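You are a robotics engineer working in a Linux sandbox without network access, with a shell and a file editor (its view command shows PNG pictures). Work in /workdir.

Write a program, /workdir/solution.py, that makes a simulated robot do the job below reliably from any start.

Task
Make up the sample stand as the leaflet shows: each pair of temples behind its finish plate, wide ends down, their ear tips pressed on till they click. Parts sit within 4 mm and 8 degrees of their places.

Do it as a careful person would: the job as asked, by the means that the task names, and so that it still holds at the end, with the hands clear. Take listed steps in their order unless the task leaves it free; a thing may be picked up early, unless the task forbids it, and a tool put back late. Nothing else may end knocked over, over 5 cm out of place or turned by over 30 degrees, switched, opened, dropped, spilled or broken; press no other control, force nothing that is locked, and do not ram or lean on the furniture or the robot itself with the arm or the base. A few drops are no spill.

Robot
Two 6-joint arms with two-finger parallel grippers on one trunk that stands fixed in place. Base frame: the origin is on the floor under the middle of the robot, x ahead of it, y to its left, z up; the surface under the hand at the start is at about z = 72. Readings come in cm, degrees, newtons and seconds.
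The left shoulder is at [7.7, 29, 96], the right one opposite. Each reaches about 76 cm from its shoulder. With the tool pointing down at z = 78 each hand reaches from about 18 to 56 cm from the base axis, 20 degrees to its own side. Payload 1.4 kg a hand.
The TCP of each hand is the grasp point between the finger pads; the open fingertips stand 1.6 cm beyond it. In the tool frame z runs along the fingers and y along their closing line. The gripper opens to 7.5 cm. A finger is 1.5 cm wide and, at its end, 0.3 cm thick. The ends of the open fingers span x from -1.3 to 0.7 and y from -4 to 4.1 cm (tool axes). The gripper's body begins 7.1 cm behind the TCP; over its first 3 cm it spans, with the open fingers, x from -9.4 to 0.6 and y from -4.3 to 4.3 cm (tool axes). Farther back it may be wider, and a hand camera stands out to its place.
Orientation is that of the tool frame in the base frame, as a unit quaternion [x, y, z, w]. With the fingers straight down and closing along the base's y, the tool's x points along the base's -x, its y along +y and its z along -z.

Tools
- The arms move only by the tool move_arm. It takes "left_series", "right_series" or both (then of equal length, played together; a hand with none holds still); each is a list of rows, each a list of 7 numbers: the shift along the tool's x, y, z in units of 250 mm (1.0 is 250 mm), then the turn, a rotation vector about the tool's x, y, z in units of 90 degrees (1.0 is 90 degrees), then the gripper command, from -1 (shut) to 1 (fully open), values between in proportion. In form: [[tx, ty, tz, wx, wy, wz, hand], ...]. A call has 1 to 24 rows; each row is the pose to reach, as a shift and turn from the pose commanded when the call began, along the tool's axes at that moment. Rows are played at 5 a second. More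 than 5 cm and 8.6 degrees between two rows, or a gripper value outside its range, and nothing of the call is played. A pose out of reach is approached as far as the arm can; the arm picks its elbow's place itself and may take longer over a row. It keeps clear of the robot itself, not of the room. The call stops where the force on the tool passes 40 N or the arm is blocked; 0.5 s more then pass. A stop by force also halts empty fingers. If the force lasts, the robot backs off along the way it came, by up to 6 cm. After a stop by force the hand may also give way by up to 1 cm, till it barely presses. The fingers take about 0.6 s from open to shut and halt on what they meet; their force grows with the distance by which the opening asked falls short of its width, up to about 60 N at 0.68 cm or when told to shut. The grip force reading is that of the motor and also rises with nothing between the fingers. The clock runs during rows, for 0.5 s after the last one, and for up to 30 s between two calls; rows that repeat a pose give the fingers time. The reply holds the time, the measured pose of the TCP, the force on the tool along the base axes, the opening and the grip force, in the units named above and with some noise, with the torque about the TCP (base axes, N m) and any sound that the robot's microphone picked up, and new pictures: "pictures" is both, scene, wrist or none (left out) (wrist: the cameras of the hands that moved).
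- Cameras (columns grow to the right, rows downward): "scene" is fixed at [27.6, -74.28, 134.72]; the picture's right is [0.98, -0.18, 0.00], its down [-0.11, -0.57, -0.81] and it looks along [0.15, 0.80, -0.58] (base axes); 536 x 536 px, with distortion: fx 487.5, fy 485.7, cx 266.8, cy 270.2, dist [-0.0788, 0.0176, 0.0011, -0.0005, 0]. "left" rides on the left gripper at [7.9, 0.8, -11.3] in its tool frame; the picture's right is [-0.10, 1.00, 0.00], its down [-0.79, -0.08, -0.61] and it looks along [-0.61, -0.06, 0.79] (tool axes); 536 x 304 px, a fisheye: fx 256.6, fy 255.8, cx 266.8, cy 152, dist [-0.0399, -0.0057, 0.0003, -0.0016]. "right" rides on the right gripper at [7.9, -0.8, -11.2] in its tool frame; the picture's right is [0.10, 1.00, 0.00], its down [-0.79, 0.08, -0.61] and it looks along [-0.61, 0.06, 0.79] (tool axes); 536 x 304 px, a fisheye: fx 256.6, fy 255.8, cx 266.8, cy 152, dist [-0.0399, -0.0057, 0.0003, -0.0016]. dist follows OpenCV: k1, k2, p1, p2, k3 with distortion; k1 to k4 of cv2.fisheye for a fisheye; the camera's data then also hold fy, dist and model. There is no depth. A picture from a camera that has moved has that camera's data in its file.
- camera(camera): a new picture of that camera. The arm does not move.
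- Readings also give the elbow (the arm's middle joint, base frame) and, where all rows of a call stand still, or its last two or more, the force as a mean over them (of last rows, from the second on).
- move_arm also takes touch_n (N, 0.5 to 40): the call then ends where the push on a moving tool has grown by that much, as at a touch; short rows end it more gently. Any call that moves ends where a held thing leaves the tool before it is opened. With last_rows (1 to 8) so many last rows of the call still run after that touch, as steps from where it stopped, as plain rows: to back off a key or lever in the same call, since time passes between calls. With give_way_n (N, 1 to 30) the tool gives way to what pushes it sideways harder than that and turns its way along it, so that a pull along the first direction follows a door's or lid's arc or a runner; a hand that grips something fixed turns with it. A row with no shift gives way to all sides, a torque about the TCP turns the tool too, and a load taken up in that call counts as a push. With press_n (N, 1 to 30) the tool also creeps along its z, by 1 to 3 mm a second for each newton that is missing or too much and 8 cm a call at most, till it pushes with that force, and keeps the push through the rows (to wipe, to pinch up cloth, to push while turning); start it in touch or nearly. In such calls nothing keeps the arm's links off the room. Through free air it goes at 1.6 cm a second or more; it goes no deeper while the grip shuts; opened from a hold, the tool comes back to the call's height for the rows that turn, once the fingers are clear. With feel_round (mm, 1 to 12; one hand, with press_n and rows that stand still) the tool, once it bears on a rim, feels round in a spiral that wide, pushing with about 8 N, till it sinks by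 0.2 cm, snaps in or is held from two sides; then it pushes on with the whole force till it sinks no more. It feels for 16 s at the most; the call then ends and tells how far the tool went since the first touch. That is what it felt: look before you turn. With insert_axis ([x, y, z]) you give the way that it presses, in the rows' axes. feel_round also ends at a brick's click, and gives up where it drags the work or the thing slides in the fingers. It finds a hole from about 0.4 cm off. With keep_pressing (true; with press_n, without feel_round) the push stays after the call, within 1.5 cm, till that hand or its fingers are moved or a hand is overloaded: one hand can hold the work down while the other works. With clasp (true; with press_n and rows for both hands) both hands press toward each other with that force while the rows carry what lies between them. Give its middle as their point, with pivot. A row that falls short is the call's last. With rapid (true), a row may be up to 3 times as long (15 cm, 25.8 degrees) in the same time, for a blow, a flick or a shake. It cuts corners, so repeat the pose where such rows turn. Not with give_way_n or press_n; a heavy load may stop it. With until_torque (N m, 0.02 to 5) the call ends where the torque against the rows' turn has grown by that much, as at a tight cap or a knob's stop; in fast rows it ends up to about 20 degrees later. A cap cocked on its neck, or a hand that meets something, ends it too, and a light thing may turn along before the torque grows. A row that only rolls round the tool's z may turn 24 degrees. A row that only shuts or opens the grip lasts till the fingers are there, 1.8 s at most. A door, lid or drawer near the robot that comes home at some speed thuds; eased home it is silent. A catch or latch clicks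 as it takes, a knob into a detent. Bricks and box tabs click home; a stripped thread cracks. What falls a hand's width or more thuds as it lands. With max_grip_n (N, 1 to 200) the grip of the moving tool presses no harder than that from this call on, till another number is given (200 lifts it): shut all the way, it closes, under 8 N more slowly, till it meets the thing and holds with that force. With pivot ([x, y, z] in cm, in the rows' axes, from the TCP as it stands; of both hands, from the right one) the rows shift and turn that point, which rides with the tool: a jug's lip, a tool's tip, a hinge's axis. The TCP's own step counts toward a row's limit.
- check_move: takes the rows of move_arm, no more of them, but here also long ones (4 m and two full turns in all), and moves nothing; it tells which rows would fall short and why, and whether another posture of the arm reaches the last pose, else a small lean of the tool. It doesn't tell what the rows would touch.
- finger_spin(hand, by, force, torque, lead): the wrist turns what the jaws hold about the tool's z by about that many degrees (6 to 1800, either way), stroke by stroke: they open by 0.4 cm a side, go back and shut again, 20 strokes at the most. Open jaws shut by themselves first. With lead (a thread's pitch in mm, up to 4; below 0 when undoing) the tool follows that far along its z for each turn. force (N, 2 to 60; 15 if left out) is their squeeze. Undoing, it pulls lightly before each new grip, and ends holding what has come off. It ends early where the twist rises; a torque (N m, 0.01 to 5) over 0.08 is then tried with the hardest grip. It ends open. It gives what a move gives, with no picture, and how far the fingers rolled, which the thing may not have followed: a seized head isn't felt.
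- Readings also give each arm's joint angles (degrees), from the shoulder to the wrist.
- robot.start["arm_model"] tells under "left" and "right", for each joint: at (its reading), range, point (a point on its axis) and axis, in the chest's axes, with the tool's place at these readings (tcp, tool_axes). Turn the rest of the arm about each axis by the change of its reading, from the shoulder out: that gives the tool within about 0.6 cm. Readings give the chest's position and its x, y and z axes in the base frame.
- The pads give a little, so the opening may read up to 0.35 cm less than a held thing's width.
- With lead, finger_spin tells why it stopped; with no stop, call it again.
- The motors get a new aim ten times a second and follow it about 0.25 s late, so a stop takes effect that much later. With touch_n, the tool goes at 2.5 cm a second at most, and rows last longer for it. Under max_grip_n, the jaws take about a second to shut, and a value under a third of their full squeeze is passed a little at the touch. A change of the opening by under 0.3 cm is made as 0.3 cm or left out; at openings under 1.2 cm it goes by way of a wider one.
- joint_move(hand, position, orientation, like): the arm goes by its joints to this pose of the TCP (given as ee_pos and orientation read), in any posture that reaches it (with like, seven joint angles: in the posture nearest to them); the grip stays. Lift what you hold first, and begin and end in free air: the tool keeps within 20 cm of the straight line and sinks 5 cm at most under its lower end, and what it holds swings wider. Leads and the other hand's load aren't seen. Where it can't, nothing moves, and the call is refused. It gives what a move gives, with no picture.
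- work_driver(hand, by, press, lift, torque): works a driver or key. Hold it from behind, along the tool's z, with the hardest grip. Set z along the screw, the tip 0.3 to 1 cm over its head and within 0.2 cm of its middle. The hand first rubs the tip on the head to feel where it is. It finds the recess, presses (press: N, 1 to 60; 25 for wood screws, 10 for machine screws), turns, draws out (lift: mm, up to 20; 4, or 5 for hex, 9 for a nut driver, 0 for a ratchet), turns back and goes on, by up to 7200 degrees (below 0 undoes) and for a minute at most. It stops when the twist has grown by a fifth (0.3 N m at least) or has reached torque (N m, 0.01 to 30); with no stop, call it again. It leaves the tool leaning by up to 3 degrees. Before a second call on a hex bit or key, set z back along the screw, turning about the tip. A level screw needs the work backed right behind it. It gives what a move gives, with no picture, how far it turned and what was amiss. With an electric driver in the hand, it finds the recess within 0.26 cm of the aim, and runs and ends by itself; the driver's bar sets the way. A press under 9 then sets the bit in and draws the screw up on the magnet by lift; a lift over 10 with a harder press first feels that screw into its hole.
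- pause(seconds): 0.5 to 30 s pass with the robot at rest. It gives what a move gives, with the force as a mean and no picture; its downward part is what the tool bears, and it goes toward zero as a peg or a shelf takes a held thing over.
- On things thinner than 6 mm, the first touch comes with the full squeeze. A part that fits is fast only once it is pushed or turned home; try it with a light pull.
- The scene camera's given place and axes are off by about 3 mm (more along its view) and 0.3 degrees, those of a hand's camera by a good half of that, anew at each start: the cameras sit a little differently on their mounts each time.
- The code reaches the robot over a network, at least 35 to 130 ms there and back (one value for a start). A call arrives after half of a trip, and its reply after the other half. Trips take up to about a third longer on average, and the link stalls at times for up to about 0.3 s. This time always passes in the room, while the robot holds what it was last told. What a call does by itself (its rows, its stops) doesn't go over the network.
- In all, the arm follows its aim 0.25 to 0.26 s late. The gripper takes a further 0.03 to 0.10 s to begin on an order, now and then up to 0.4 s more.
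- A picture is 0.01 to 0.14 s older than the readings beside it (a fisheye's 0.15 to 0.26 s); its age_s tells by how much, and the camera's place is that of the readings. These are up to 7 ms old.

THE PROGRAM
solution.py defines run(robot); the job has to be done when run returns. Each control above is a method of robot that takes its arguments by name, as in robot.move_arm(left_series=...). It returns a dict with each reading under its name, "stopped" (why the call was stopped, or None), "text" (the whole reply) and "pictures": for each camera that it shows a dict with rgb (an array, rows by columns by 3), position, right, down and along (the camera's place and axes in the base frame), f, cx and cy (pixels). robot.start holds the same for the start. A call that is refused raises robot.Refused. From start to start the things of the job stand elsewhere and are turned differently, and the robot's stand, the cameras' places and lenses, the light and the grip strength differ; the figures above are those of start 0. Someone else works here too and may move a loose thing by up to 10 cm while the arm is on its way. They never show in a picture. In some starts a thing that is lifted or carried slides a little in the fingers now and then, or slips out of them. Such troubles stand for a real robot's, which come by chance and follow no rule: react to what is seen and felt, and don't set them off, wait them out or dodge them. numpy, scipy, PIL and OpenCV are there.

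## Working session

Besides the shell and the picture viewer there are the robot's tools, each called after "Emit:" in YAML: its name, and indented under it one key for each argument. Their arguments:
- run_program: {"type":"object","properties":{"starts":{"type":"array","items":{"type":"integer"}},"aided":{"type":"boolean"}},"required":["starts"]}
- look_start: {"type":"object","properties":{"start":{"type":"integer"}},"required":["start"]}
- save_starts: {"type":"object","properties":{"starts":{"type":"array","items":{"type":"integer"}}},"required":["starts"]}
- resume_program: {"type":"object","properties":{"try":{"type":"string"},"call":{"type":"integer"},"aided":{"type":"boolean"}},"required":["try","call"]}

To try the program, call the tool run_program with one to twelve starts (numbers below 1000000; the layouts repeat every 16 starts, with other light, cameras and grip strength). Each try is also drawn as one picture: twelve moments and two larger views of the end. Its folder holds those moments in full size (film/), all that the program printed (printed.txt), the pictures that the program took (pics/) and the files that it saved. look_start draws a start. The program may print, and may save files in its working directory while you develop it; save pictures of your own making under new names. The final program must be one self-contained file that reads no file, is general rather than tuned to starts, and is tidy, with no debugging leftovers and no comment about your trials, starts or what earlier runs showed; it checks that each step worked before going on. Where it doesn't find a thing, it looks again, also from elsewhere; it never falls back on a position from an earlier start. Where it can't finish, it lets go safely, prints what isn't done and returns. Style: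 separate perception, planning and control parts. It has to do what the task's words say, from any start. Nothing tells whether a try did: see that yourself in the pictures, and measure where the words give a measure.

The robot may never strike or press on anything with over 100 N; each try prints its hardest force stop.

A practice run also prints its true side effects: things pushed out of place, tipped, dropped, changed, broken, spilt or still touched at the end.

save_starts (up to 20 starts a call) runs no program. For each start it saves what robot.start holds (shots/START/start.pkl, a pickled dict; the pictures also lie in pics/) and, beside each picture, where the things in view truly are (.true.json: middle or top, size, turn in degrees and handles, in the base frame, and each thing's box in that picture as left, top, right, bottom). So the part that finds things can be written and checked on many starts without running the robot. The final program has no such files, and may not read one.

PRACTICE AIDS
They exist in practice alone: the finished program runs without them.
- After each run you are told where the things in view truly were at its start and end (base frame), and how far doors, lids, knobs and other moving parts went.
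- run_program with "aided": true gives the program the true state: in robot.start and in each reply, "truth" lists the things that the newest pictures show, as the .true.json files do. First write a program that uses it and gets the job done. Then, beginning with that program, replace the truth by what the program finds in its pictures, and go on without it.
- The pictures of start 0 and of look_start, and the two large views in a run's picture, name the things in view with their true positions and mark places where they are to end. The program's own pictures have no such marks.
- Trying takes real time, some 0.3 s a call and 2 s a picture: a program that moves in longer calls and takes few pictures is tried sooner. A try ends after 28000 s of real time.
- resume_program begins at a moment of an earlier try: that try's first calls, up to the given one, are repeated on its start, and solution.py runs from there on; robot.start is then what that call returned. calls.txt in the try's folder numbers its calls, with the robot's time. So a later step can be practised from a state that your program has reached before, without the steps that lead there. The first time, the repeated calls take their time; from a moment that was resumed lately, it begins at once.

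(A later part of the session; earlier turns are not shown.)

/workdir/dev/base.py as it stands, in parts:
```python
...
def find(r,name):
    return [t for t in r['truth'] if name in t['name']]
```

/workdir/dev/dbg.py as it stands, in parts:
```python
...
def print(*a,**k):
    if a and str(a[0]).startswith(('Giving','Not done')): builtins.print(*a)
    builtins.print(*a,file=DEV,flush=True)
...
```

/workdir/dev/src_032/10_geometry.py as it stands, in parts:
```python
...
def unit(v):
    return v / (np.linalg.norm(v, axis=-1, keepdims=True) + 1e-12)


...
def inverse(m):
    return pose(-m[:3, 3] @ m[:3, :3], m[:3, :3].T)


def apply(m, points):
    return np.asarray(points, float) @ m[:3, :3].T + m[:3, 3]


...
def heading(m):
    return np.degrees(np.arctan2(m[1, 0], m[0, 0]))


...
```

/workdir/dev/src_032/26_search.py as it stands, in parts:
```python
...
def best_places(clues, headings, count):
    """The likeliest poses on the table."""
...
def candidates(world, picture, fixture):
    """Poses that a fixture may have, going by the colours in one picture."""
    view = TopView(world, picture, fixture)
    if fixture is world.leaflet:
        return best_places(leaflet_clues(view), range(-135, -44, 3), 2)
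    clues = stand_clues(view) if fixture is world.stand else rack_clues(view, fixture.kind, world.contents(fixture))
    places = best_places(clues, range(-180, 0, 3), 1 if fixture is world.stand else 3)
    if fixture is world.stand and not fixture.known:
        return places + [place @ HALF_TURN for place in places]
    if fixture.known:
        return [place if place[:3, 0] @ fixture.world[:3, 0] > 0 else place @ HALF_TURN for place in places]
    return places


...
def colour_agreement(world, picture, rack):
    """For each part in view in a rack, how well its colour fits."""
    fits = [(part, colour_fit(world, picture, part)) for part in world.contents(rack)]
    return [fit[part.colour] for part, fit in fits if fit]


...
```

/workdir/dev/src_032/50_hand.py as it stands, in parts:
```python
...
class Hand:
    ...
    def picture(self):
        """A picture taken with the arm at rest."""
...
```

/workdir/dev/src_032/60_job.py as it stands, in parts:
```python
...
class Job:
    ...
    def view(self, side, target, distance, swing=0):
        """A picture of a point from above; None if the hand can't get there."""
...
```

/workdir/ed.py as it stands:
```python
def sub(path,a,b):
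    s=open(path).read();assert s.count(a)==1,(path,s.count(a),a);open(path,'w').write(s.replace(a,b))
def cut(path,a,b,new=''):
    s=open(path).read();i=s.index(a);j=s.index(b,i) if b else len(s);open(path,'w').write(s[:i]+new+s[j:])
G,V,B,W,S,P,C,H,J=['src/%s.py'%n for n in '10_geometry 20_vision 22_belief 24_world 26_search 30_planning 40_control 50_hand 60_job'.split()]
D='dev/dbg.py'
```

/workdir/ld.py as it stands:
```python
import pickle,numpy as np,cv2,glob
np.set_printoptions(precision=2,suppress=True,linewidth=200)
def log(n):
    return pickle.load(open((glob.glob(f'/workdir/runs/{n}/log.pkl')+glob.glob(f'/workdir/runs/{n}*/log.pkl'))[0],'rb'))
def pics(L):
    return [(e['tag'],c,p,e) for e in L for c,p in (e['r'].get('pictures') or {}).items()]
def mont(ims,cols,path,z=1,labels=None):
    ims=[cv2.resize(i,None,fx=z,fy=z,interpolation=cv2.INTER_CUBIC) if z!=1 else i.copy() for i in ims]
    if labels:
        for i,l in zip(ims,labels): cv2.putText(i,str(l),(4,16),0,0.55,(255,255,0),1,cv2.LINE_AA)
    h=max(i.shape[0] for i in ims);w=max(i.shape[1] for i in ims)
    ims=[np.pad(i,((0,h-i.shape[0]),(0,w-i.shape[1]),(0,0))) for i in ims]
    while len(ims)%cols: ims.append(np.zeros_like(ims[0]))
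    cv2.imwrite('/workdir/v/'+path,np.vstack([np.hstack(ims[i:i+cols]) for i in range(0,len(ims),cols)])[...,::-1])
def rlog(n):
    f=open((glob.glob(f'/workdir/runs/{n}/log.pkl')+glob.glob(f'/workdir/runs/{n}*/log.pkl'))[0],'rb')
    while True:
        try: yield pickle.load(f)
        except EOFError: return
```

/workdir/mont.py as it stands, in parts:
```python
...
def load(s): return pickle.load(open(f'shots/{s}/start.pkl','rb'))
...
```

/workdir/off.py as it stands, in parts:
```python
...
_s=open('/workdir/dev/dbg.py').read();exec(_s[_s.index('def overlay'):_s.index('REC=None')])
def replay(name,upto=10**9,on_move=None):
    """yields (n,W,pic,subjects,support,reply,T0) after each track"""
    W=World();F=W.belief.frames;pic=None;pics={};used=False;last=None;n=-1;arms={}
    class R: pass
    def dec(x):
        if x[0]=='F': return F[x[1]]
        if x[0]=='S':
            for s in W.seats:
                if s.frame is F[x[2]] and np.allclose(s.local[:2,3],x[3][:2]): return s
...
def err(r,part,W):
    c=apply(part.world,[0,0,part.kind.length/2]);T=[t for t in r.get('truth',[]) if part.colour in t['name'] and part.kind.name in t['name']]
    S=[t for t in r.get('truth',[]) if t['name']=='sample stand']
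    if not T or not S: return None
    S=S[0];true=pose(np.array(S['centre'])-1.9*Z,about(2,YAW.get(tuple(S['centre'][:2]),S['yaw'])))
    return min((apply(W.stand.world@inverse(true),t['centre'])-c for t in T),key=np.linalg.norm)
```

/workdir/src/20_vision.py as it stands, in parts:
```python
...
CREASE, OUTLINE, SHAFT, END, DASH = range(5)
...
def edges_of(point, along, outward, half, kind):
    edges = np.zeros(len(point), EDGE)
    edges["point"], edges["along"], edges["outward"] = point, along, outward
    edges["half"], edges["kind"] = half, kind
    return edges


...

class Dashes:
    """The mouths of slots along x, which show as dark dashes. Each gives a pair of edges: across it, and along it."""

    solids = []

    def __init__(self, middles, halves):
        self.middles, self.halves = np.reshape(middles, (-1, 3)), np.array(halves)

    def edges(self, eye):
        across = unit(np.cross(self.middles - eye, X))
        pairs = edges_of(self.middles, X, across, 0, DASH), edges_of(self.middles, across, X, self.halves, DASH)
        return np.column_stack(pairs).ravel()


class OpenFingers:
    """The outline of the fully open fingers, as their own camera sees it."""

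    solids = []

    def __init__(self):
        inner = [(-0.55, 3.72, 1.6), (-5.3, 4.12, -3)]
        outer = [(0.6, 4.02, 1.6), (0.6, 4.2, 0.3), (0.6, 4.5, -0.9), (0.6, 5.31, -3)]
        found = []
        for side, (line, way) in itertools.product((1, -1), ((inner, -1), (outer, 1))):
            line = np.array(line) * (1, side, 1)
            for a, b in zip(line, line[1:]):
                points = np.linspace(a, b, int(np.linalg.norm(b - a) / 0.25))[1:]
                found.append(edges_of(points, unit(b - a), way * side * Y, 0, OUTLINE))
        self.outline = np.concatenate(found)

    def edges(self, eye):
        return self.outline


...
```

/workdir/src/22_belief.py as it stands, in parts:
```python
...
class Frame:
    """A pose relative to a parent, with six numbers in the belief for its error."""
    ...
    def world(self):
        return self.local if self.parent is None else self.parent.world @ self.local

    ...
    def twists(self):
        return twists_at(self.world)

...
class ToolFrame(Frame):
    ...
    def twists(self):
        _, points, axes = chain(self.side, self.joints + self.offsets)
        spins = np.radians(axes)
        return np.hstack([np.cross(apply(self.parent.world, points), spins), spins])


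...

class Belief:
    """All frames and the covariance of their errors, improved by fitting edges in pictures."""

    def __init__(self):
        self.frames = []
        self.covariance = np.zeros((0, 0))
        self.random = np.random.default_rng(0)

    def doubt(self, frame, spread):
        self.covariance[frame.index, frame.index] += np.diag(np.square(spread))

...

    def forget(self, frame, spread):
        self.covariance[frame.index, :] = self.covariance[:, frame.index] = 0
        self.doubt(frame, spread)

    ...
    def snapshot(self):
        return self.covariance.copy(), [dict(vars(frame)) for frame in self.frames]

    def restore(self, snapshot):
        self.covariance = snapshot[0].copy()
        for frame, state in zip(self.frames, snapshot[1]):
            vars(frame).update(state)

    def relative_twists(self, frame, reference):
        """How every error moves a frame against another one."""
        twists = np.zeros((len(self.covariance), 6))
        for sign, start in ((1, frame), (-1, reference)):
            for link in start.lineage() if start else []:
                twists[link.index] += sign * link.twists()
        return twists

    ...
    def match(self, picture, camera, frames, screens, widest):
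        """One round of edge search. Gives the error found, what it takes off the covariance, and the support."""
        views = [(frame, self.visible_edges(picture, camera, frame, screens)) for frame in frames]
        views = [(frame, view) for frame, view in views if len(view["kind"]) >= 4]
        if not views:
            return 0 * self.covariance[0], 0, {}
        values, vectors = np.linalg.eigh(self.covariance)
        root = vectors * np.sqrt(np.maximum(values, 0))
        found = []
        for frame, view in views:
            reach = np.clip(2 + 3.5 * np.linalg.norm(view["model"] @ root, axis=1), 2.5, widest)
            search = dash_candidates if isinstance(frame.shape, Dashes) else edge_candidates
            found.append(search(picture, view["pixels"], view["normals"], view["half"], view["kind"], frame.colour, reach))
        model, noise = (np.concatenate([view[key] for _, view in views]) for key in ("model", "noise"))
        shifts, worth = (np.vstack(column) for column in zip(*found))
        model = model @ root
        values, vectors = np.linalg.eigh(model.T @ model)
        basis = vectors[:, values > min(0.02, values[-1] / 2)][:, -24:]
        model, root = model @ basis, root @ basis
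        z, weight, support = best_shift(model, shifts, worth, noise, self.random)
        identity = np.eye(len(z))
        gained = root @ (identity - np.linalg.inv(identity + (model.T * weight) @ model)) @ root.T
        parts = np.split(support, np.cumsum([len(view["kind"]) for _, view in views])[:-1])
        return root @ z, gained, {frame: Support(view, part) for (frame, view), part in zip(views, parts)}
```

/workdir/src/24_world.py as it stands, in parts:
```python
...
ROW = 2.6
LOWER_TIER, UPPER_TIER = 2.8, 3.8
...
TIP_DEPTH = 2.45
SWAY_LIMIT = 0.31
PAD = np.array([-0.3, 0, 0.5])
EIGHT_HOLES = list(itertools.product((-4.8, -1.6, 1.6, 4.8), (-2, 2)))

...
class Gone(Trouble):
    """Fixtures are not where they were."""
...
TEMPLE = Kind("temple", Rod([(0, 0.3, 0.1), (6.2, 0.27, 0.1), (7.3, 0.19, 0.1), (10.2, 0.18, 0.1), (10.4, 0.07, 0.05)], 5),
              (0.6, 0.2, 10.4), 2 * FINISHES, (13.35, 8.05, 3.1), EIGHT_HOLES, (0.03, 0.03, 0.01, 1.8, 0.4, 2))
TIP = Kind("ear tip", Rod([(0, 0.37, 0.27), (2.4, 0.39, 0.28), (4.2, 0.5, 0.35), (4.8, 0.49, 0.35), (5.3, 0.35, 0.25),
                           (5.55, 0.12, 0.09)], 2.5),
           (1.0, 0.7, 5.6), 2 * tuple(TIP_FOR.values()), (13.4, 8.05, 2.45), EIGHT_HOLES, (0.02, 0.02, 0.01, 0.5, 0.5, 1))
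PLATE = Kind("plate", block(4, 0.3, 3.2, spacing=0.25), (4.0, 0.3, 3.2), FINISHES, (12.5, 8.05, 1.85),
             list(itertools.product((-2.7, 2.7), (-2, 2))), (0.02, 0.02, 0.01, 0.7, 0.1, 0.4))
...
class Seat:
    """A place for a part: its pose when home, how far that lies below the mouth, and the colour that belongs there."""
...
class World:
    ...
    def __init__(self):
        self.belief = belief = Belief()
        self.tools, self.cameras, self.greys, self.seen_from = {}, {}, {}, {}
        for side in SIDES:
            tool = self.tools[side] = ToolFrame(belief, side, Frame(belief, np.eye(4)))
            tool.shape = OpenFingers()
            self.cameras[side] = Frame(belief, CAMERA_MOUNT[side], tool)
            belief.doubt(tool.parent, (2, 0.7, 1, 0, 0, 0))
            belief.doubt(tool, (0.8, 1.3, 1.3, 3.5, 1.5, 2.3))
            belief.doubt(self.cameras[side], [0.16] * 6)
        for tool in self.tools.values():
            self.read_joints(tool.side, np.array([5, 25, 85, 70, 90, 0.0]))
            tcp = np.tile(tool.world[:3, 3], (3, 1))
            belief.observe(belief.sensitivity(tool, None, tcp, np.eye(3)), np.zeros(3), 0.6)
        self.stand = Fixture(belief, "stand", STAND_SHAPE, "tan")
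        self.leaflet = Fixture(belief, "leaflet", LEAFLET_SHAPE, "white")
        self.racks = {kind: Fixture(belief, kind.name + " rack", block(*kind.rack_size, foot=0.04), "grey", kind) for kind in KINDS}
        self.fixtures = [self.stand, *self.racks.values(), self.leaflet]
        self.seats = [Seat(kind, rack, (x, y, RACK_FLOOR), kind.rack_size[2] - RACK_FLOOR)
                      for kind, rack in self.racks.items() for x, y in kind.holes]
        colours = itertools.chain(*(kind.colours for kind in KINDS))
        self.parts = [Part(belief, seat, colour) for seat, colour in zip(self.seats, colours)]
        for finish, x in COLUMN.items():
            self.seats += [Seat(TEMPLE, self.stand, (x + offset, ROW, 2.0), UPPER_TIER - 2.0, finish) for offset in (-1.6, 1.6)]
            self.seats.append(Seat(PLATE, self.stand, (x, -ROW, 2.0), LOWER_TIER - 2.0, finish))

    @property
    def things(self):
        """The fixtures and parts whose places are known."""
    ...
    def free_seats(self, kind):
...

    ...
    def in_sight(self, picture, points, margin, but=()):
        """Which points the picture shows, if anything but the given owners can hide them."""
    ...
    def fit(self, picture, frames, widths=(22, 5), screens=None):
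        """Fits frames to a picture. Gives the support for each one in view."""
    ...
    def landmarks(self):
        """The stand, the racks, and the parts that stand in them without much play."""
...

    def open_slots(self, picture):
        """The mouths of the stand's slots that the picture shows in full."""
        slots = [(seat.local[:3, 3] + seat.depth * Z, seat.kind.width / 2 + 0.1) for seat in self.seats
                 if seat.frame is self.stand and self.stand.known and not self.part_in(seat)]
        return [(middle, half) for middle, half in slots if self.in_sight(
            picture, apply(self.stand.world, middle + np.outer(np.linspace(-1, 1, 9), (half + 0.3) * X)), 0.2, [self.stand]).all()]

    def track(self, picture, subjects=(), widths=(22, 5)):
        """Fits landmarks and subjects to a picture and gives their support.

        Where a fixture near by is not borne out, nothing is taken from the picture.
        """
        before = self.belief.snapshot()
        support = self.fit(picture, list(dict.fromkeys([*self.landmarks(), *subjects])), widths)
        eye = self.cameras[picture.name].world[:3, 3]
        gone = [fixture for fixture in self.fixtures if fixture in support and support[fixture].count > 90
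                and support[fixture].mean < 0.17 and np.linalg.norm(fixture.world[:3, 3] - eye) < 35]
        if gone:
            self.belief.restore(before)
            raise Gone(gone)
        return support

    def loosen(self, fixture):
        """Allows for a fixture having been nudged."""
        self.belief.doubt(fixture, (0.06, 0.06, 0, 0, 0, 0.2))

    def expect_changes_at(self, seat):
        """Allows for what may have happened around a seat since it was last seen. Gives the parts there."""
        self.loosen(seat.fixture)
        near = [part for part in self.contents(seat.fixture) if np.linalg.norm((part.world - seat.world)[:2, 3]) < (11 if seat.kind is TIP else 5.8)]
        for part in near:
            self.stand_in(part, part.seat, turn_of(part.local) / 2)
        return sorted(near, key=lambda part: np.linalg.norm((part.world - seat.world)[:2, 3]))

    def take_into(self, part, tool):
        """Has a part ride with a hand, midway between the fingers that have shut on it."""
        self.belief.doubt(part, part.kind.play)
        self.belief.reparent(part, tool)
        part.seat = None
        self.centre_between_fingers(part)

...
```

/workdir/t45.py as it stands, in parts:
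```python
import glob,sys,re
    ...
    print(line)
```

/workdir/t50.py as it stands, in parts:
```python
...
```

```bash
cd /workdir; python - <<'E'
from ed import *
cut(V,"class Dashes:","class OpenFingers:",'''class Dashes:
    """Short slots along x in a top. Each shows as a dark dash near its front rim, and gives two edges: across and along."""

    solids = []

    def __init__(self, middles):
        self.middles = np.reshape(middles, (-1, 3))

    def edges(self, eye):
        across = unit(np.cross(self.middles - eye, X))
        sight = self.middles - 0.11 * np.sign(across[:, 2:]) * across - eye
        points = eye + sight * (self.middles - eye)[:, 2:] / sight[:, 2:]
        return np.column_stack([edges_of(points, X, across, 0, DASH), edges_of(points, across, X, 0.4, DASH)]).ravel()


''')
cut(W,"    def open_slots(self, picture):","    def loosen(self, fixture):",'''    def open_slots(self, picture):
        """The mouths of the stand's empty temple slots that a picture shows in full."""
        mouths = [seat.local[:3, 3] + seat.depth * Z for seat in self.free_seats(TEMPLE) if seat.frame is self.stand]
        return Dashes([mouth for mouth in mouths if self.stand.known and self.in_sight(
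            picture, apply(self.stand.world, mouth + np.outer(np.linspace(-0.7, 0.7, 7), X)), 0.2, [self.stand]).all()])

    def amiss(self, picture, support, least):
        """The fixtures near by that a picture bears out less than that; the one being worked at has to fit better."""
        eye = self.cameras[picture.name].world[:3, 3]
        return [fixture for fixture in self.fixtures if fixture in support and support[fixture].count > 70
                and min(support[fixture].mean, support[fixture].weakest + 0.15) < least + 0.1 * (fixture is self.focus)
                and np.linalg.norm(fixture.world[:3, 3] - eye) < 38]

    def track(self, picture, subjects=(), widths=(22, 5)):
        """Fits landmarks and subjects to a picture and gives their support.

        A poor fit is tried again with more leeway. Where that fails too, nothing is taken from the picture.
        """
        belief = self.belief
        for fixture in self.fixtures:
            if fixture is not self.focus:
                belief.keep_doubt(fixture, self.focus, FIXTURE_PLAY)
        self.slots.shape = self.open_slots(picture)
        frames = list(dict.fromkeys([*self.landmarks(), self.slots, *subjects]))
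        before = belief.snapshot()
        support = self.fit(picture, frames, widths)
        for leeway in (1, 2.5):
            poor, best = self.amiss(picture, support, 0.28), belief.snapshot()
            if not poor:
                break
            belief.restore(before)
            belief.doubt(self.tools[picture.name], [0.4 * leeway] * 6)
            for fixture in poor:
                belief.doubt(fixture, 2 * leeway * FIXTURE_PLAY)
            wider = self.fit(picture, frames, (35, 10, 3))
            if backing(wider) > 1.1 * backing(support):
                support = wider
            else:
                belief.restore(best)
        gone = self.amiss(picture, support, 0.15)
        if gone:
            belief.restore(before)
            raise Gone(gone)
        return support

''')
sub(W,"SWAY_LIMIT = 0.31\n","SWAY_LIMIT = 0.31\nFIXTURE_PLAY = np.array([0.25, 0.25, 0, 0, 0, 0.8])  # seen from afar, one fixture tells little of where another is\n")
sub(W,"""        self.loosen(seat.fixture)
        near =""","""        self.focus = seat.fixture
        self.loosen(seat.fixture)
        near =""")
sub(W,"""            self.seats.append(Seat(PLATE, self.stand, (x, -ROW, 2.0), LOWER_TIER - 2.0, finish))
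""","""            self.seats.append(Seat(PLATE, self.stand, (x, -ROW, 2.0), LOWER_TIER - 2.0, finish))
        self.slots = Frame(belief, np.eye(4), self.stand)
        self.focus = self.stand  # the fixture that is being worked at
""")
sub(B,'''    def forget(self''','''    def keep_doubt(self, frame, reference, spread):
        """Lets a frame's place against another one be no surer than this."""
        model = np.linalg.solve(frame.twists().T, self.relative_twists(frame, reference).T)
        self.doubt(frame, np.sqrt(np.maximum(np.square(spread) - np.diag(model @ self.covariance @ model.T), 0)))

    def forget(self''')
sub(B,'''class Belief:''','''def backing(support):
    """How many edges bear out a fit."""
    return sum(each.mean * each.count for each in support.values())


class Belief:''')
sub(B,'''if len(view["kind"]) >= 4]''','''if len(view["kind"]) >= 4 or DASH in view["kind"]]''')
E
cat > t57.py <<'E'
"""T-e per placement: t57.py tag nmax runs"""
from off import *
import collections
tag=sys.argv[1]
for name in sys.argv[3:]:
    out=[];t0=time.process_time()
    for n,W,pic,subj,r,last,T0 in replay(name,int(sys.argv[2])):
        if not isinstance(r,dict): out.append(dict(n=n,gone=str(r)));continue
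        if not subj or not isinstance(subj[0],Part): continue
        p=subj[0];e=err(last,p,W);held=p.seat is None
        rec=dict(n=n,cam=pic.name,name=str(p),held=held,own=held and p.parent.side==pic.name,e=None if e is None else 10*e@W.stand.world[:3,:3],pos=apply(inverse(W.stand.world),p.world[:3,3]),
                 sup=r[p].mean if p in r else None,foc=(r[W.focus].mean,r[W.focus].weakest) if W.focus in r else None,slots=(r[W.slots].mean,r[W.slots].count) if W.slots in r else None)
        if held and p.kind is TIP and len(subj)>1:
            t=min(subj[1:],key=lambda t:np.linalg.norm((t.world-p.world)[:2,3]));te=err(last,t,W)
            rec['te']=None if te is None else 10*te@W.stand.world[:3,:3]
        out.append(rec)
    pickle.dump(out,open('dev/te_%s_%s.pkl'%(tag,name),'wb'));print(name,'cpu',round(time.process_time()-t0))
E
cat > t58.py <<'E'
import pickle,glob,sys,numpy as np,re
np.set_printoptions(precision=1,suppress=True,linewidth=200)
for f in sorted(glob.glob('dev/te_%s_*'%sys.argv[1])):
    R=pickle.load(open(f,'rb'));G=[];name=f.split('_',2)[2][:-4]
    old={}
    for l in open('runs/%s/dev.txt'%name):
        m=re.match(r'  (\d+) ([lr]) .*T-e \[([^\]]*)\]',l)
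        if m: old[int(m[1]),m[2]]=np.array(m[3].split(),float)
    for r in R:
        if 'gone' in r: print('  gone',r['n'],r['gone']);continue
        if r['own'] and abs(r['pos'][1])<4 and r['e'] is not None and np.abs(r['e']).max()<15:
            if not G or G[-1][0]!=r['name'] or r['n']-G[-1][2]>20: G.append([r['name'],r['n'],r['n'],[],[]])
            G[-1][2]=r['n'];G[-1][3].append(r['e']);G[-1][4].append(old.get((r['n'],r['cam'][0]),np.full(3,np.nan)))
    N=np.array([np.median(g[3],0) for g in G]);O=np.array([np.nanmedian(g[4],0) for g in G])
    print(name[-2:],len(G),'rms new',np.sqrt((N**2).mean(0)),'old',np.sqrt(np.nanmean(O**2,0)),' '.join('| %s %d %s(%s)'%(g[0][:2]+g[0].split()[1][:2],g[1],a,b) for g,a,b in zip(G,N,O) if np.abs(a[:2]).max()>1.6))
E
sed -i 's/^def replay(name,upto=10\*\*9,on_move=None):/def replay(name,upto=10**9,on_move=None):/' off.py
time (python t57.py a 330 032_start80 032_start81 & python t57.py a 420 032_start87; python t57.py a 200 032_start86; wait); python t58.py a
```

```text
032_start87 cpu 32
032_start86 cpu 22
032_start80 cpu 24
032_start81 cpu 30
80 3 rms new [0.4 0.6 0.5] old [2.2 2.  0.6] 
81 4 rms new [0.6 0.7 0.9] old [2.  1.  0.9] 
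86 0 rms new nan old nan 
87 4 rms new [0.2 0.7 0.9] old [1.6 1.1 1.1] 
real	0m55.530s
user	1m47.091s
sys	0m1.708s
/workdir/t58.py:15: RuntimeWarning: Mean of empty slice.
  print(name[-2:],len(G),'rms new',np.sqrt((N**2).mean(0)),'old',np.sqrt(np.nanmean(O**2,0)),' '.join('| %s %d %s(%s)'%(g[0][:2]+g[0].split()[1][:2],g[1],a,b) for g,a,b in zip(G,N,O) if np.abs(a[:2]).max()>1.6))
numpy/_core/_methods.py:144: RuntimeWarning: invalid value encountered in scalar divide
  ret = ret.dtype.type(ret / rcount)
/workdir/t58.py:15: RuntimeWarning: Mean of empty slice
  print(name[-2:],len(G),'rms new',np.sqrt((N**2).mean(0)),'old',np.sqrt(np.nanmean(O**2,0)),' '.join('| %s %d %s(%s)'%(g[0][:2]+g[0].split()[1][:2],g[1],a,b) for g,a,b in zip(G,N,O) if np.abs(a[:2]).max()>1.6))
```

```bash
cd /workdir; python - <<'E'
import pickle,numpy as np
np.set_printoptions(precision=1,suppress=True,linewidth=200)
R=pickle.load(open('dev/te_a_032_start86.pkl','rb'))
for r in R[:14]: print({k:(np.round(v,2) if isinstance(v,(tuple,float)) else v) for k,v in r.items() if k not in('held','pos','own')})
E
sed -n 1,26p runs/032_start86/dev.txt | cut -c1-140
```

```text
{'n': 24, 'cam': 'left', 'name': 'gold temple', 'e': array([-366.1, -373. ,  720. ]), 'sup': None, 'foc': None, 'slots': array([0.5, 8. ])}
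{'n': 27, 'cam': 'left', 'name': 'gold temple', 'e': array([-366.2, -372.4,  720. ]), 'sup': None, 'foc': None, 'slots': array([ 0.8, 10. ])}
{'n': 29, 'cam': 'left', 'name': 'gold temple', 'e': array([-366.4, -372.4,  720. ]), 'sup': None, 'foc': None, 'slots': array([0.6, 6. ])}
{'n': 32, 'cam': 'left', 'name': 'gold temple', 'e': array([-282.1, -420.6,  691.7]), 'sup': None, 'foc': None, 'slots': array([ 0.8, 12. ])}
{'n': 38, 'cam': 'right', 'name': 'gold temple', 'e': array([ 304.5, -351.5,  718.6]), 'sup': None, 'foc': array([0.6, 0.6]), 'slots': array([ 0.7, 16. ])}
{'n': 38, 'cam': 'left', 'name': 'gold temple', 'e': array([ 289.1, -351.4,  728.1]), 'sup': None, 'foc': array([0.9, 0.8]), 'slots': array([0.1, 2. ])}
{'n': 41, 'cam': 'right', 'name': 'gold temple', 'e': array([ 312.8, -353.7,  717.1]), 'sup': None, 'foc': array([0.6, 0.6]), 'slots': array([ 0.7, 16. ])}
{'n': 41, 'cam': 'left', 'name': 'gold temple', 'e': array([ 312.1, -354.2,  716.9]), 'sup': None, 'foc': array([0.8, 0.8]), 'slots': array([0.1, 2. ])}
{'n': 49, 'cam': 'right', 'name': 'gold temple', 'e': array([ 310.8, -357. ,  716.6]), 'sup': None, 'foc': array([0.6, 0.6]), 'slots': array([ 0.7, 16. ])}
{'n': 49, 'cam': 'left', 'name': 'gold temple', 'e': array([ 309.2, -358.3,  716.5]), 'sup': None, 'foc': array([0.9, 0.8]), 'slots': array([0.8, 2. ])}
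{'n': 52, 'cam': 'right', 'name': 'gold temple', 'e': array([ 312.3, -358.6,  715.6]), 'sup': None, 'foc': array([0.6, 0.6]), 'slots': array([ 0.7, 16. ])}
{'n': 52, 'cam': 'left', 'name': 'gold temple', 'e': array([ 310.2, -359.8,  715.7]), 'sup': None, 'foc': array([0.9, 0.9]), 'slots': array([0.2, 2. ])}
{'n': 55, 'cam': 'right', 'name': 'gold temple', 'e': array([ 302. , -354.5,  721.9]), 'sup': None, 'foc': array([0.6, 0.6]), 'slots': array([ 0.6, 16. ])}
{'n': 55, 'cam': 'left', 'name': 'gold temple', 'e': array([ 300.8, -355.5,  721.6]), 'sup': None, 'foc': array([0.9, 0.9]), 'slots': array([0.7, 2. ])}
[4 5s] locate left stand True [ 42.95   4.82 161.16]
[4 5s] locate left temple rack False 
[4 5s] locate left ear tip rack True [ 37.63 -14.64 -79.72]
[4 5s] locate left plate rack False 
[4 5s] locate left leaflet True [ 67.08  11.34 -81.85]
[7 19s] locate right stand True [ 41.98   1.94 160.89]
[7 19s] locate right temple rack False 
[7 19s] locate right ear tip rack False 
[7 19s] locate right plate rack True [ 51.   -18.55 -91.81]
[7 19s] locate right leaflet False 
  9 l sta 73,64/472 ear 70,52/150 pla 31,29/162 | mv [2.9 0.8 0. ]  
[9 28s] locate left temple rack True [ 49.25  24.34 -93.8 ]
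  11 l sta 75,74/392 tem 72,63/149 ear 44,36/138 pla 31,23/174 | mv [ 1.5  3.9 -0.9]  
[11 33s] inspected temple rack [ 49.35  24.24 -93.8 ] nickel copper black gold gold black copper nickel
  13 r sta 66,62/264 tem 53,47/125 ear 74,72/149 pla 70,60/90 | mv [-3.7  2.7 -3.1]  
[13 36s] inspected ear tip rack [ 38.01 -17.04 -77.97] green blue brown green red brown blue red
  15 r sta 63,62/261 tem 56,40/152 ear 90,90/15 pla 72,65/161 | mv [ 0.8 -1.3 -0.6]  
[15 40s] inspected plate rack [ 51.58 -18.43 -89.89] nickel gold black copper
  17 l sta 65,63/275 tem 47,36/100 ear 69,49/79 pla 52,46/81 | mv [ 0.6  4.5 -5.2]  
  20 r sta 73,72/326 tem 42,42/46 ear 66,66/15 pla 67,62/125 | mv [-1.2  0.7 -1.6]  
[20 52s] plates reachable True 163
[20 52s] PICK gold temple left hand, yaw 0, pitch 36, depth 2.6
  24 l sta 69,67/432 tem 85,84/36 ear 38,35/93 pla 56,64/43 | mv [ 1.3 -0.5  4.5] 81/25 81/25 88/19 T-e [0.2 0.  0. ] tilt 2(2) z 73.2
  27 l sta 72,70/420 tem 85,85/37 ear 38,35/86 pla 59,69/45 | mv [-0.3  0.1 -0. ] 88/21 88/21 83/22 T-e [-0.   0.2  0.1] tilt 2(2) z 73.2
  29 l sta 65,63/309 tem 75,78/51 ear 30,38/27 pla 55,55/15 | mv [-0.1  0.2 -0. ] 88/9 88/9 - T-e [ 0.  -0.3  0. ] tilt 2(2) z 73.2
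  32 l sta 70,68/437 tem 88,88/35 ear 46,47/38 pla 56,32/74 | mv [-0.4 -0.5 -0.2] 84/31 T-e [-0.3 -0.6 -0.4] tilt 2(2) z 77.1
```

```bash
cd /workdir; sed -i 's/r\[.n.\]-G\[-1\]\[2\]>20/r["n"]-G[-1][2]>14/' t58.py; (python t57.py a 2000 032_start95 032_start81 032_start85 032_start87 032_start89 032_start90 > dev/a1.txt 2>&1 &  python t57.py a 2000 032_start80 032_start88 032_start91 032_start92 032_start93 > dev/a2.txt 2>&1 &) ; grep -n "parts in the" -B12 runs/032_start85/dev.txt | cut -c1-140 | head -50 | tail -32
```

```text
12-[9 29s] locate left plate rack False 
13-[9 29s] locate left leaflet False 
14-  11 r sta 56,53/223 tem 50,46/181 ear 72,70/175 | mv [ 1.4  3.7 -0.8]  
15-[11 34s] locate right plate rack False 
16-[11 34s] locate right leaflet False 
17-  13 l sta 66,62/449 tem 83,83/24 ear 55,52/171 | mv [ 2.3  3.2 -2.7]  
18-[13 40s] locate left plate rack True [  94.58   16.18 -172.55]
19-[13 40s] locate left leaflet True [ 77.87  -3.31 -80.87]
20-  15 l sta 65,63/226 tem 79,72/159 ear 66,60/164 | mv [1.3 0.6 1.1]  
21-[15 45s] inspected temple rack [ 49.09  20.44 -74.98] nickel copper black gold gold black copper nickel
22-  17 r sta 47,35/96 tem 50,45/183 ear 76,72/147 | mv [ 0.9 -0.8 -1. ]  
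23-[17 48s] inspected ear tip rack [ 44.35 -18.58 -98.05] green blue brown green red brown blue red
24:Trying again: the parts in the plate rack can't be made out
```

```bash
cd /workdir; grep -n -E "locate|Trying|inspected" runs/032_start85/dev.txt | sed -n '19,60p' | cut -c1-80 | awk '{printf "%s; ", $0} END {print ""}' | sed -E 's/[0-9]+:\[([0-9]+) [0-9]+s\] locate/\1/g; s/plate rack//g'; python t50.py 032_start85:9,11,13,21,25,27
```

```text
24:Trying again: the parts in the  can't be made out; 23 left  False ; 26 right  False ; 28 left  False ; 30 right  False ; 32 left  False ; 34 right  False ; 36 right  False ; 38 left  False ; 40 left  False ; 42 right  False ; 44 left  False ; 47 left  False ; 54 right  False ; 56 left  False ; 58 right  False ; 60 left  False ; 62 right  False ; 64 right  False ; 66 left  False ; 68 left  False ; 70 right  False ; 72 left  False ; 75 left  False ; 78 right  False ; 80 left  False ; 82 right  False ; 84 right  False ; 86 right  False ; 88 left  False ; 90 left  False ; 92 right  False ; 94 left  False ; 89:Trying again: not found: ; 101 left  False ; 104 right  False ; 106 left  False ; 108 right  False ; 110 left  False ; 112 right  False ; 114 right  False ; 116 left  False ; 
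```

View /workdir/v/a.png

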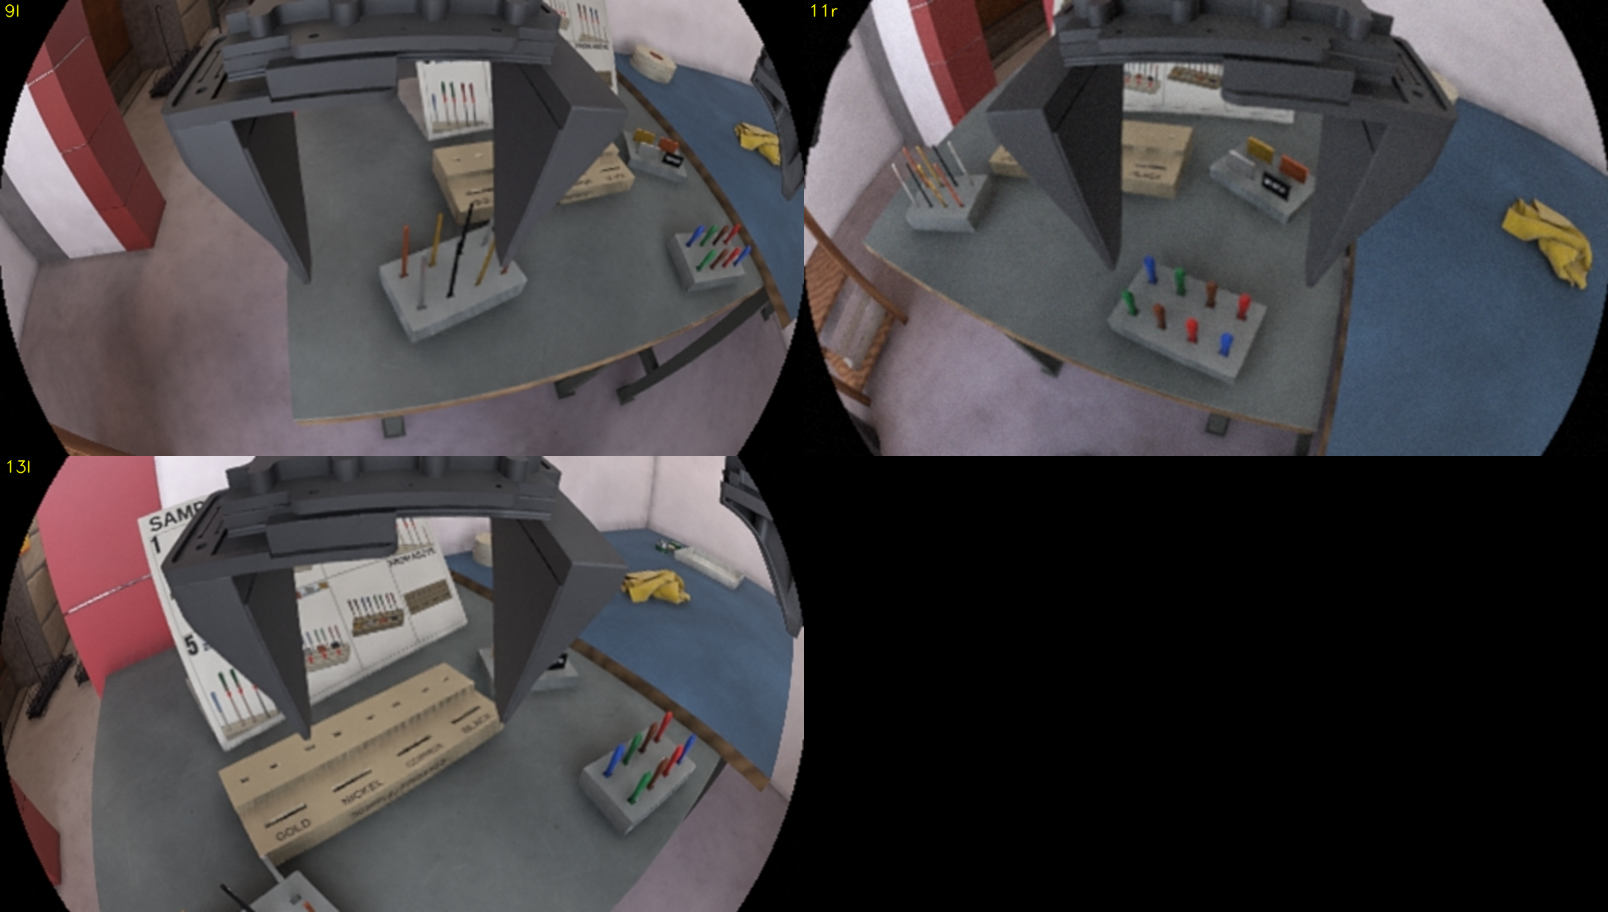

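```bash
cd /workdir; cat > t59.py <<'E'
from off import *
import off
name=sys.argv[1];S0=next(rlog(name))['r']['truth']
_c=conviction
def conviction(W,pic,f,s):
    r=_c(W,pic,f,s)
    if f.kind and f.kind.name in sys.argv[3]:
        ca=colour_agreement(W,pic,f)
        print('   ',pic.name[0],f,np.r_[f.world[:2,3],heading(f.world)].round(0),'sup %.2f/%d'%(s.mean,s.count),'col',np.round(ca,1),'score %.2f'%r,'d %.0f'%np.linalg.norm(f.world[:3,3]-W.cameras[pic.name].world[:3,3]))
    return r
off.conviction=conviction
for n,*_ in replay(name,int(sys.argv[2])): print(n,end=' ')
E
python t59.py 032_start85 36 plate 2>&1 | grep -E " \[ *[56][0-9]\. +-[12]| \[ *9" | cut -c1-130; python t59.py 032_start95 17 plate | grep -E " \[ *[56][0-9]\. +-[12]" | cut -c1-130
```

```text
    l plate rack [ 68. -19. -24.] sup 0.37/97 col [0.9 0.2 0.9] score 0.00 d 61
9     l plate rack [ 69. -22. -50.] sup 0.17/141 col [0.1 0.8 0.3 1. ] score 0.00 d 74
    l plate rack [ 66. -23. -47.] sup 0.21/183 col [0.6 0.9 0.9 0.2] score 0.40 d 74
    l plate rack [ 68. -17. -62.] sup 0.16/102 col [1.  0.4 0.8 0.1] score 0.00 d 71
11     r plate rack [  67.  -25. -179.] sup 0.16/98 col [0.9 0.1 0.6 0.4] score 0.00 d 52
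    r plate rack [  68.  -25. -177.] sup 0.17/90 col [0.9 0.3] score 0.00 d 53
    r plate rack [ 67. -25. -25.] sup 0.40/184 col [0.3 1.  0.1 0.3] score 0.00 d 50
    l plate rack [ 68. -21. -52.] sup 0.19/133 col [0.9 0.6 0.2 0.2] score 0.00 d 73
30     r plate rack [  66.  -24. -168.] sup 0.16/131 col [0.6 0.7 0.6 0.5] score 0.00 d 52
    r plate rack [  68.  -24. -171.] sup 0.16/132 col [0.3 0.9 0.5 0.6] score 0.00 d 53
17     r plate rack [  60.  -25. -102.] sup 0.74/135 col [1.  1.  0.9 1. ] score 2.14 d 40
```

```bash
cd /workdir; python - <<'E'
from ed import *
sub(S,"""    places = best_places(clues, range(-180, 0, 3), 1 if fixture is world.stand else 3)
""","""    sectors, count = (1, 1) if fixture is world.stand else (4, 2)
    places = [place for headings in np.split(np.arange(-180, 0, 3), sectors) for place in best_places(clues, headings, count)]
""")
E
python t59.py 032_start85 36 plate 2>&1 | grep -E " \[ *[56][0-9]\. +-[12]| \[ *9" | grep -v "score 0.00" | cut -c1-130; python t59.py 032_start95 17 plate | grep -E " \[ *[56][0-9]\. +-[12]" | cut -c1-130; cat dev/a1.txt dev/a2.txt
```

```text
    l plate rack [  67.  -23. -115.] sup 0.46/147 col [0.9 0.9 0.8 0.9] score 1.21 d 73
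11     r plate rack [  66.  -22. -117.] sup 0.57/129 col [1.  0.9 0.8 0.9] score 1.57 d 51
    r plate rack [  66.  -22. -117.] sup 0.57/129 col [1.  0.9 0.8 0.9] score 1.58 d 51
    r plate rack [  64.  -21. -118.] sup 0.42/124 col [1.  0.7 0.7 0.7] score 1.00 d 48
    r plate rack [  64.  -22. -118.] sup 0.42/125 col [1.  0.8 0.8 0.8] score 1.07 d 49
    r plate rack [  64.  -21. -118.] sup 0.42/124 col [1.  0.7 0.7 0.7] score 1.00 d 48
    r plate rack [  64.  -21. -118.] sup 0.42/124 col [1.  0.7 0.7 0.7] score 1.00 d 48
    r plate rack [  66.  -22. -116.] sup 0.56/128 col [1.  0.9 0.8 0.9] score 1.57 d 51
    r plate rack [  66.  -22. -116.] sup 0.57/128 col [1.  0.9 0.8 0.9] score 1.58 d 51
26     r plate rack [  66.  -22. -116.] sup 0.66/154 col [1.  0.9 0.9 1. ] score 1.89 d 49
    r plate rack [  66.  -22. -116.] sup 0.66/153 col [1.  0.9 0.9 1. ] score 1.88 d 49
    r plate rack [  66.  -21. -115.] sup 0.47/136 col [1.  0.7 0.8 0.8] score 1.14 d 47
    r plate rack [  66.  -21. -115.] sup 0.48/136 col [1.  0.7 0.8 0.8] score 1.17 d 47
    r plate rack [  66.  -21. -115.] sup 0.42/132 col [1.  0.7 0.8 0.7] score 1.00 d 46
    r plate rack [  66.  -21. -115.] sup 0.42/132 col [1.  0.7 0.8 0.7] score 0.98 d 46
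    r plate rack [  66.  -22. -116.] sup 0.66/154 col [1.  0.9 0.9 1. ] score 1.89 d 49
    r plate rack [  66.  -22. -116.] sup 0.66/154 col [1.  0.9 0.9 1. ] score 1.88 d 49
    l plate rack [  66.  -23. -116.] sup 0.47/155 col [1.  0.9 0.8 0.9] score 1.24 d 73
    l plate rack [  65.  -22. -117.] sup 0.22/151 col [0.9 0.7 0.5 0.7] score 0.49 d 72
    l plate rack [  66.  -22. -115.] sup 0.47/155 col [1.  0.9 0.7 0.9] score 1.22 d 73
    l plate rack [  66.  -23. -115.] sup 0.47/155 col [1.  0.9 0.8 0.9] score 1.25 d 73
    l plate rack [  66.  -22. -115.] sup 0.46/155 col [1.  0.9 0.7 0.9] score 1.21 d 73
30     r plate rack [  66.  -22. -116.] sup 0.55/125 col [1.  0.9 0.8 0.9] score 1.55 d 51
    r plate rack [  66.  -22. -116.] sup 0.55/125 col [1.  0.9 0.8 0.9] score 1.55 d 51
    r plate rack [  65.  -22. -117.] sup 0.40/122 col [1.  0.8 0.8 0.8] score 1.07 d 50
    r plate rack [  66.  -22. -116.] sup 0.55/125 col [1.  0.9 0.8 1. ] score 1.55 d 52
    r plate rack [  65.  -22. -117.] sup 0.40/122 col [1.  0.8 0.8 0.8] score 1.07 d 50
    r plate rack [  65.  -22. -117.] sup 0.40/122 col [1.  0.8 0.8 0.8] score 1.07 d 50
    r plate rack [  66.  -22. -116.] sup 0.55/125 col [1.  0.9 0.8 0.9] score 1.54 d 51
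    r plate rack [  66.  -22. -116.] sup 0.55/125 col [1.  0.9 0.8 0.9] score 1.55 d 51
32     l plate rack [  66.  -21. -114.] sup 0.27/110 col [0.8 0.7] score 0.60 d 53
    l plate rack [  66.  -21. -114.] sup 0.26/110 col [0.8 0.7] score 0.59 d 53
    l plate rack [  65.  -22. -115.] sup 0.32/106 col [0.9] score 0.87 d 54
    l plate rack [  65.  -22. -114.] sup 0.21/106 col [0.9] score 0.55 d 53
    l plate rack [  65.  -22. -114.] sup 0.21/105 col [0.9] score 0.58 d 53
    l plate rack [  65.  -22. -114.] sup 0.21/105 col [0.9] score 0.62 d 53
    l plate rack [  66.  -22. -115.] sup 0.51/108 col [0.8] score 1.29 d 54
    l plate rack [  66.  -22. -115.] sup 0.51/107 col [0.8] score 1.30 d 54
34     r plate rack [  66.  -22. -116.] sup 0.53/147 col [1.  1.  0.9 1. ] score 1.50 d 43
    r plate rack [  66.  -22. -116.] sup 0.53/147 col [1.  1.  0.9 1. ] score 1.50 d 43
    r plate rack [  66.  -22. -116.] sup 0.53/149 col [1.  1.  0.9 1. ] score 1.52 d 43
    r plate rack [  65.  -22. -116.] sup 0.41/144 col [1.  0.8 0.8 0.9] score 1.09 d 42
    r plate rack [  65.  -22. -116.] sup 0.41/144 col [1.  0.8 0.8 0.9] score 1.09 d 42
    r plate rack [  65.  -22. -116.] sup 0.41/144 col [1.  0.8 0.8 0.9] score 1.09 d 42
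    r plate rack [  66.  -22. -116.] sup 0.53/147 col [1.  1.  0.9 1. ] score 1.50 d 43
    r plate rack [  66.  -22. -116.] sup 0.53/147 col [1.  1.  0.9 1. ] score 1.50 d 43
    r plate rack [ 63. -28. 169.] sup 0.31/184 col [1.  0.3 0.1 0.5] score 0.00 d 48
    r plate rack [ 63. -23. 169.] sup 0.30/147 col [0.4 0.2 0.1 1. ] score 0.00 d 46
    r plate rack [ 63. -28. -11.] sup 0.31/184 col [0.5 0.1 0.3 1. ] score 0.00 d 48
    r plate rack [ 63. -20. -11.] sup 0.15/90 col [0.9 0.4 0.5] score 0.00 d 47
    l plate rack [  62.  -20. -100.] sup 0.56/84 col [1.  0.9 0.9 0.9] score 0.00 d 69
    l plate rack [ 66. -22. -96.] sup 0.37/71 col [0.7 1.  0.9 0.3] score 0.00 d 73
    l plate rack [ 63. -21. -71.] sup 0.23/124 col [0.8 0.8 0.7 0.2] score 0.43 d 71
    l plate rack [  61.  -20. -100.] sup 0.56/82 col [1.  0.9 0.9 0.9] score 0.00 d 70
    r plate rack [ 63. -23. 168.] sup 0.43/144 col [0.1 1.  0.3 0.2] score 0.00 d 49
    r plate rack [  60.  -25. -102.] sup 0.69/90 col [1.  1.  0.9 1. ] score 0.00 d 47
    r plate rack [ 67. -24. -10.] sup 0.26/121 col [0.3 0.5 0.1 1. ] score 0.00 d 51
    r plate rack [  62.  -27. -124.] sup 0.17/183 col [0.5 0.9 0.4 0.3] score 0.00 d 41
    r plate rack [  60.  -25. -102.] sup 0.74/135 col [1.  1.  0.9 1. ] score 2.14 d 40
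    r plate rack [  60.  -25. -102.] sup 0.73/135 col [1.  1.  0.9 1. ] score 2.13 d 40
    r plate rack [ 62. -28. -12.] sup 0.42/135 col [0.4 0.1 0.5 1. ] score 0.00 d 41
    r plate rack [ 62. -28. -12.] sup 0.42/135 col [0.4 0.1 0.5 1. ] score 0.00 d 41
```

```bash
cd /workdir; python - <<'E'
from ld import *
n=-1
for e in rlog('032_start86'):
    if e['call']=='event': continue
    n+=1
    if n in (431,):
        t=e['r']['text'];print(n,t[t.find('left_elbow'):][:900])
    if n>440: break
E
cat dev/a1.txt dev/a2.txt; python t58.py a 2>/dev/null | cut -c1-330
```

```text
431 left_elbow: [21.19, 18.38, 116.08]
right_ee_pos: [52.07, -5.26, 96.94]
right_orientation: [-0.551, 0.767, 0.21, 0.255]
right_wrist_force: [12.6, 3.9, 2.5]
right_moment: [-0.08, 0.06, -0.06]
right_grip_width: 0.89
right_grip_force: 51.8
right_joint angles: [22.0, 42.9, 0.0, 51.7, 59.9, 60.2, -42.4]
right_elbow: [24.49, -22.5, 115.3]
right hand out of reach, approached as far as the arm can: row 8 (row 8: the arm would meet the other arm; short by 1.5 cm and 0.0 degrees)
right joints allow a turn about the tool's z of: [160.0, 0.0]
chest position: [-0.01, -0.0, 95.99]
chest axes: [[1.0, 0.0, 0.0], [0.0, 1.0, 0.0], [0.0, 0.0, 1.0]]
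80 6 rms new [0.4 0.7 0.6] old [2.4 1.8 0.7] 
81 5 rms new [0.7 0.7 0.8] old [1.8 0.9 0.8] 
86 0 rms new nan old nan 
87 6 rms new [0.2 0.8 0.8] old [1.5 1.1 2.9] 
95 0 rms new nan old nan 
```

```bash
cd /workdir; ls runs/032_start89 | grep -v "^o0\|^o1" ; ls runs/032_start89/film | head -30; cat fin.py; for s in 89 93; do python t45.py 032_start$s | cut -c1-200 | tail -12; done
```

```text
calls.txt
dev.txt
film
film.png
log.pkl
pics
printed.txt
solution.py
00_0s.png
01_73s.png
02_120s.png
03_196s.png
04_306s.png
05_426s.png
06_659s.png
07_860s.png
08_1059s.png
09_1305s.png
10_1527s.png
11_1863s.png
"""final truth offsets in stand frame: python fin.py RUN"""
import glob,sys,pickle,numpy as np
np.set_printoptions(precision=1,suppress=True,linewidth=200)
COL=dict(gold=-10.8,nickel=-3.6,copper=3.6,black=10.8,brown=-10.8,blue=-3.6,green=3.6,red=10.8)
for d in sorted(glob.glob('runs/%s*'%sys.argv[1])):
    last={};S=None
    with open(d+'/log.pkl','rb') as f:
        while True:
            try: e=pickle.load(f)
            except Exception: break
            T=e.get('r',{}).get('truth') if isinstance(e.get('r'),dict) else None
            if not T: continue
            s=[t for t in T if t['name']=='sample stand']
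            if s: S=s[0]
            if not S: continue
            a=np.radians(S['yaw']);R=np.array([[np.cos(a),-np.sin(a),0],[np.sin(a),np.cos(a),0],[0,0,1]])
            for t in T:
                c=t['name'].split()[0]
                if c not in COL: continue
                p=(np.array(t['centre'])-S['centre'])@R
                if abs(p[0]-COL[c])<2.6 and abs(p[1])<4 and p[2]<11:
                    x=COL[c]+(0 if 'plate' in t['name'] else 1.6*np.sign(p[0]-COL[c]))
                    last[t['name'].split()[-1],round(x,1)]=(10*(p-(x,-2.6 if 'plate' in t['name'] else 2.6,dict(plate=1.7,temple=5.3,tip=10.5)[t['name'].split()[-1]])),t['tilt'])
    print(d)
    for k in('temple','tip','plate'):
        print('  %6s'%k,' '.join('%3.0f,%2.0f,%1.0f/%d'%(*v[0],v[1]) for kk,v in sorted(last.items()) if kk[0]==k))
[1120 L -3.39] te [ 0.1 -1.7]/2y0 | left 0 30 roll 0 | in -0.22 te [-0.2 0.5]/1y0 > te [0.2 1.4]/1y0
[1139 L 2.68] tip [-0.4 2.6]/1y0
[1145 L 2.85] tip [-0.5 3.4]/1y0
[1149 L -1.12] tip [-0.3 -2. ]/1y0
[1151 L -3.03] te [-0.3 -1.9]/2y0
[1156 L 1.79] te [-0.5 0.3]/1y-1
[1160 L 3.01] te [0.3 0.7]/2y-1
[1164 L 1.22] te [0.3 0.6]/0y0
[1168 L 1.66] te [0.2 1.4]/1y0
[1172 L 2.29] tip [-0.4 2.6]/1y0
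[1176 L 2.49] tip [-0.5 3.4]/1y0
[1180 L -2.3] tip [-0.3 -2. ]/1y0
[1344 L -2.74] te [ 0. -1.8]/1y-2
[1348 L 2.5] tip [-0.4 1.9]/1y2
[1352 L -2.27] tip [ 0.2 -2.8]/1y4
[1356 L -2.25] tip [-0.1 -3.3]/1y4
[1358 L 2.76] te [0.1 2.5]/1y0
[1362 L -2.97] te [-0.3 -1.1]/2y0
[1366 L 2.67] te [0.2 1.5]/2y0
[1370 L -2.95] te [-0.4 -1.2]/1y-3
[1374 L -2.92] te [ 0. -1.8]/1y-2
[1378 L 2.28] tip [-0.4 1.9]/1y2
[1382 L -2.28] tip [ 0.2 -2.8]/1y4
[1386 L -2.28] tip [-0.1 -3.3]/1y4
```

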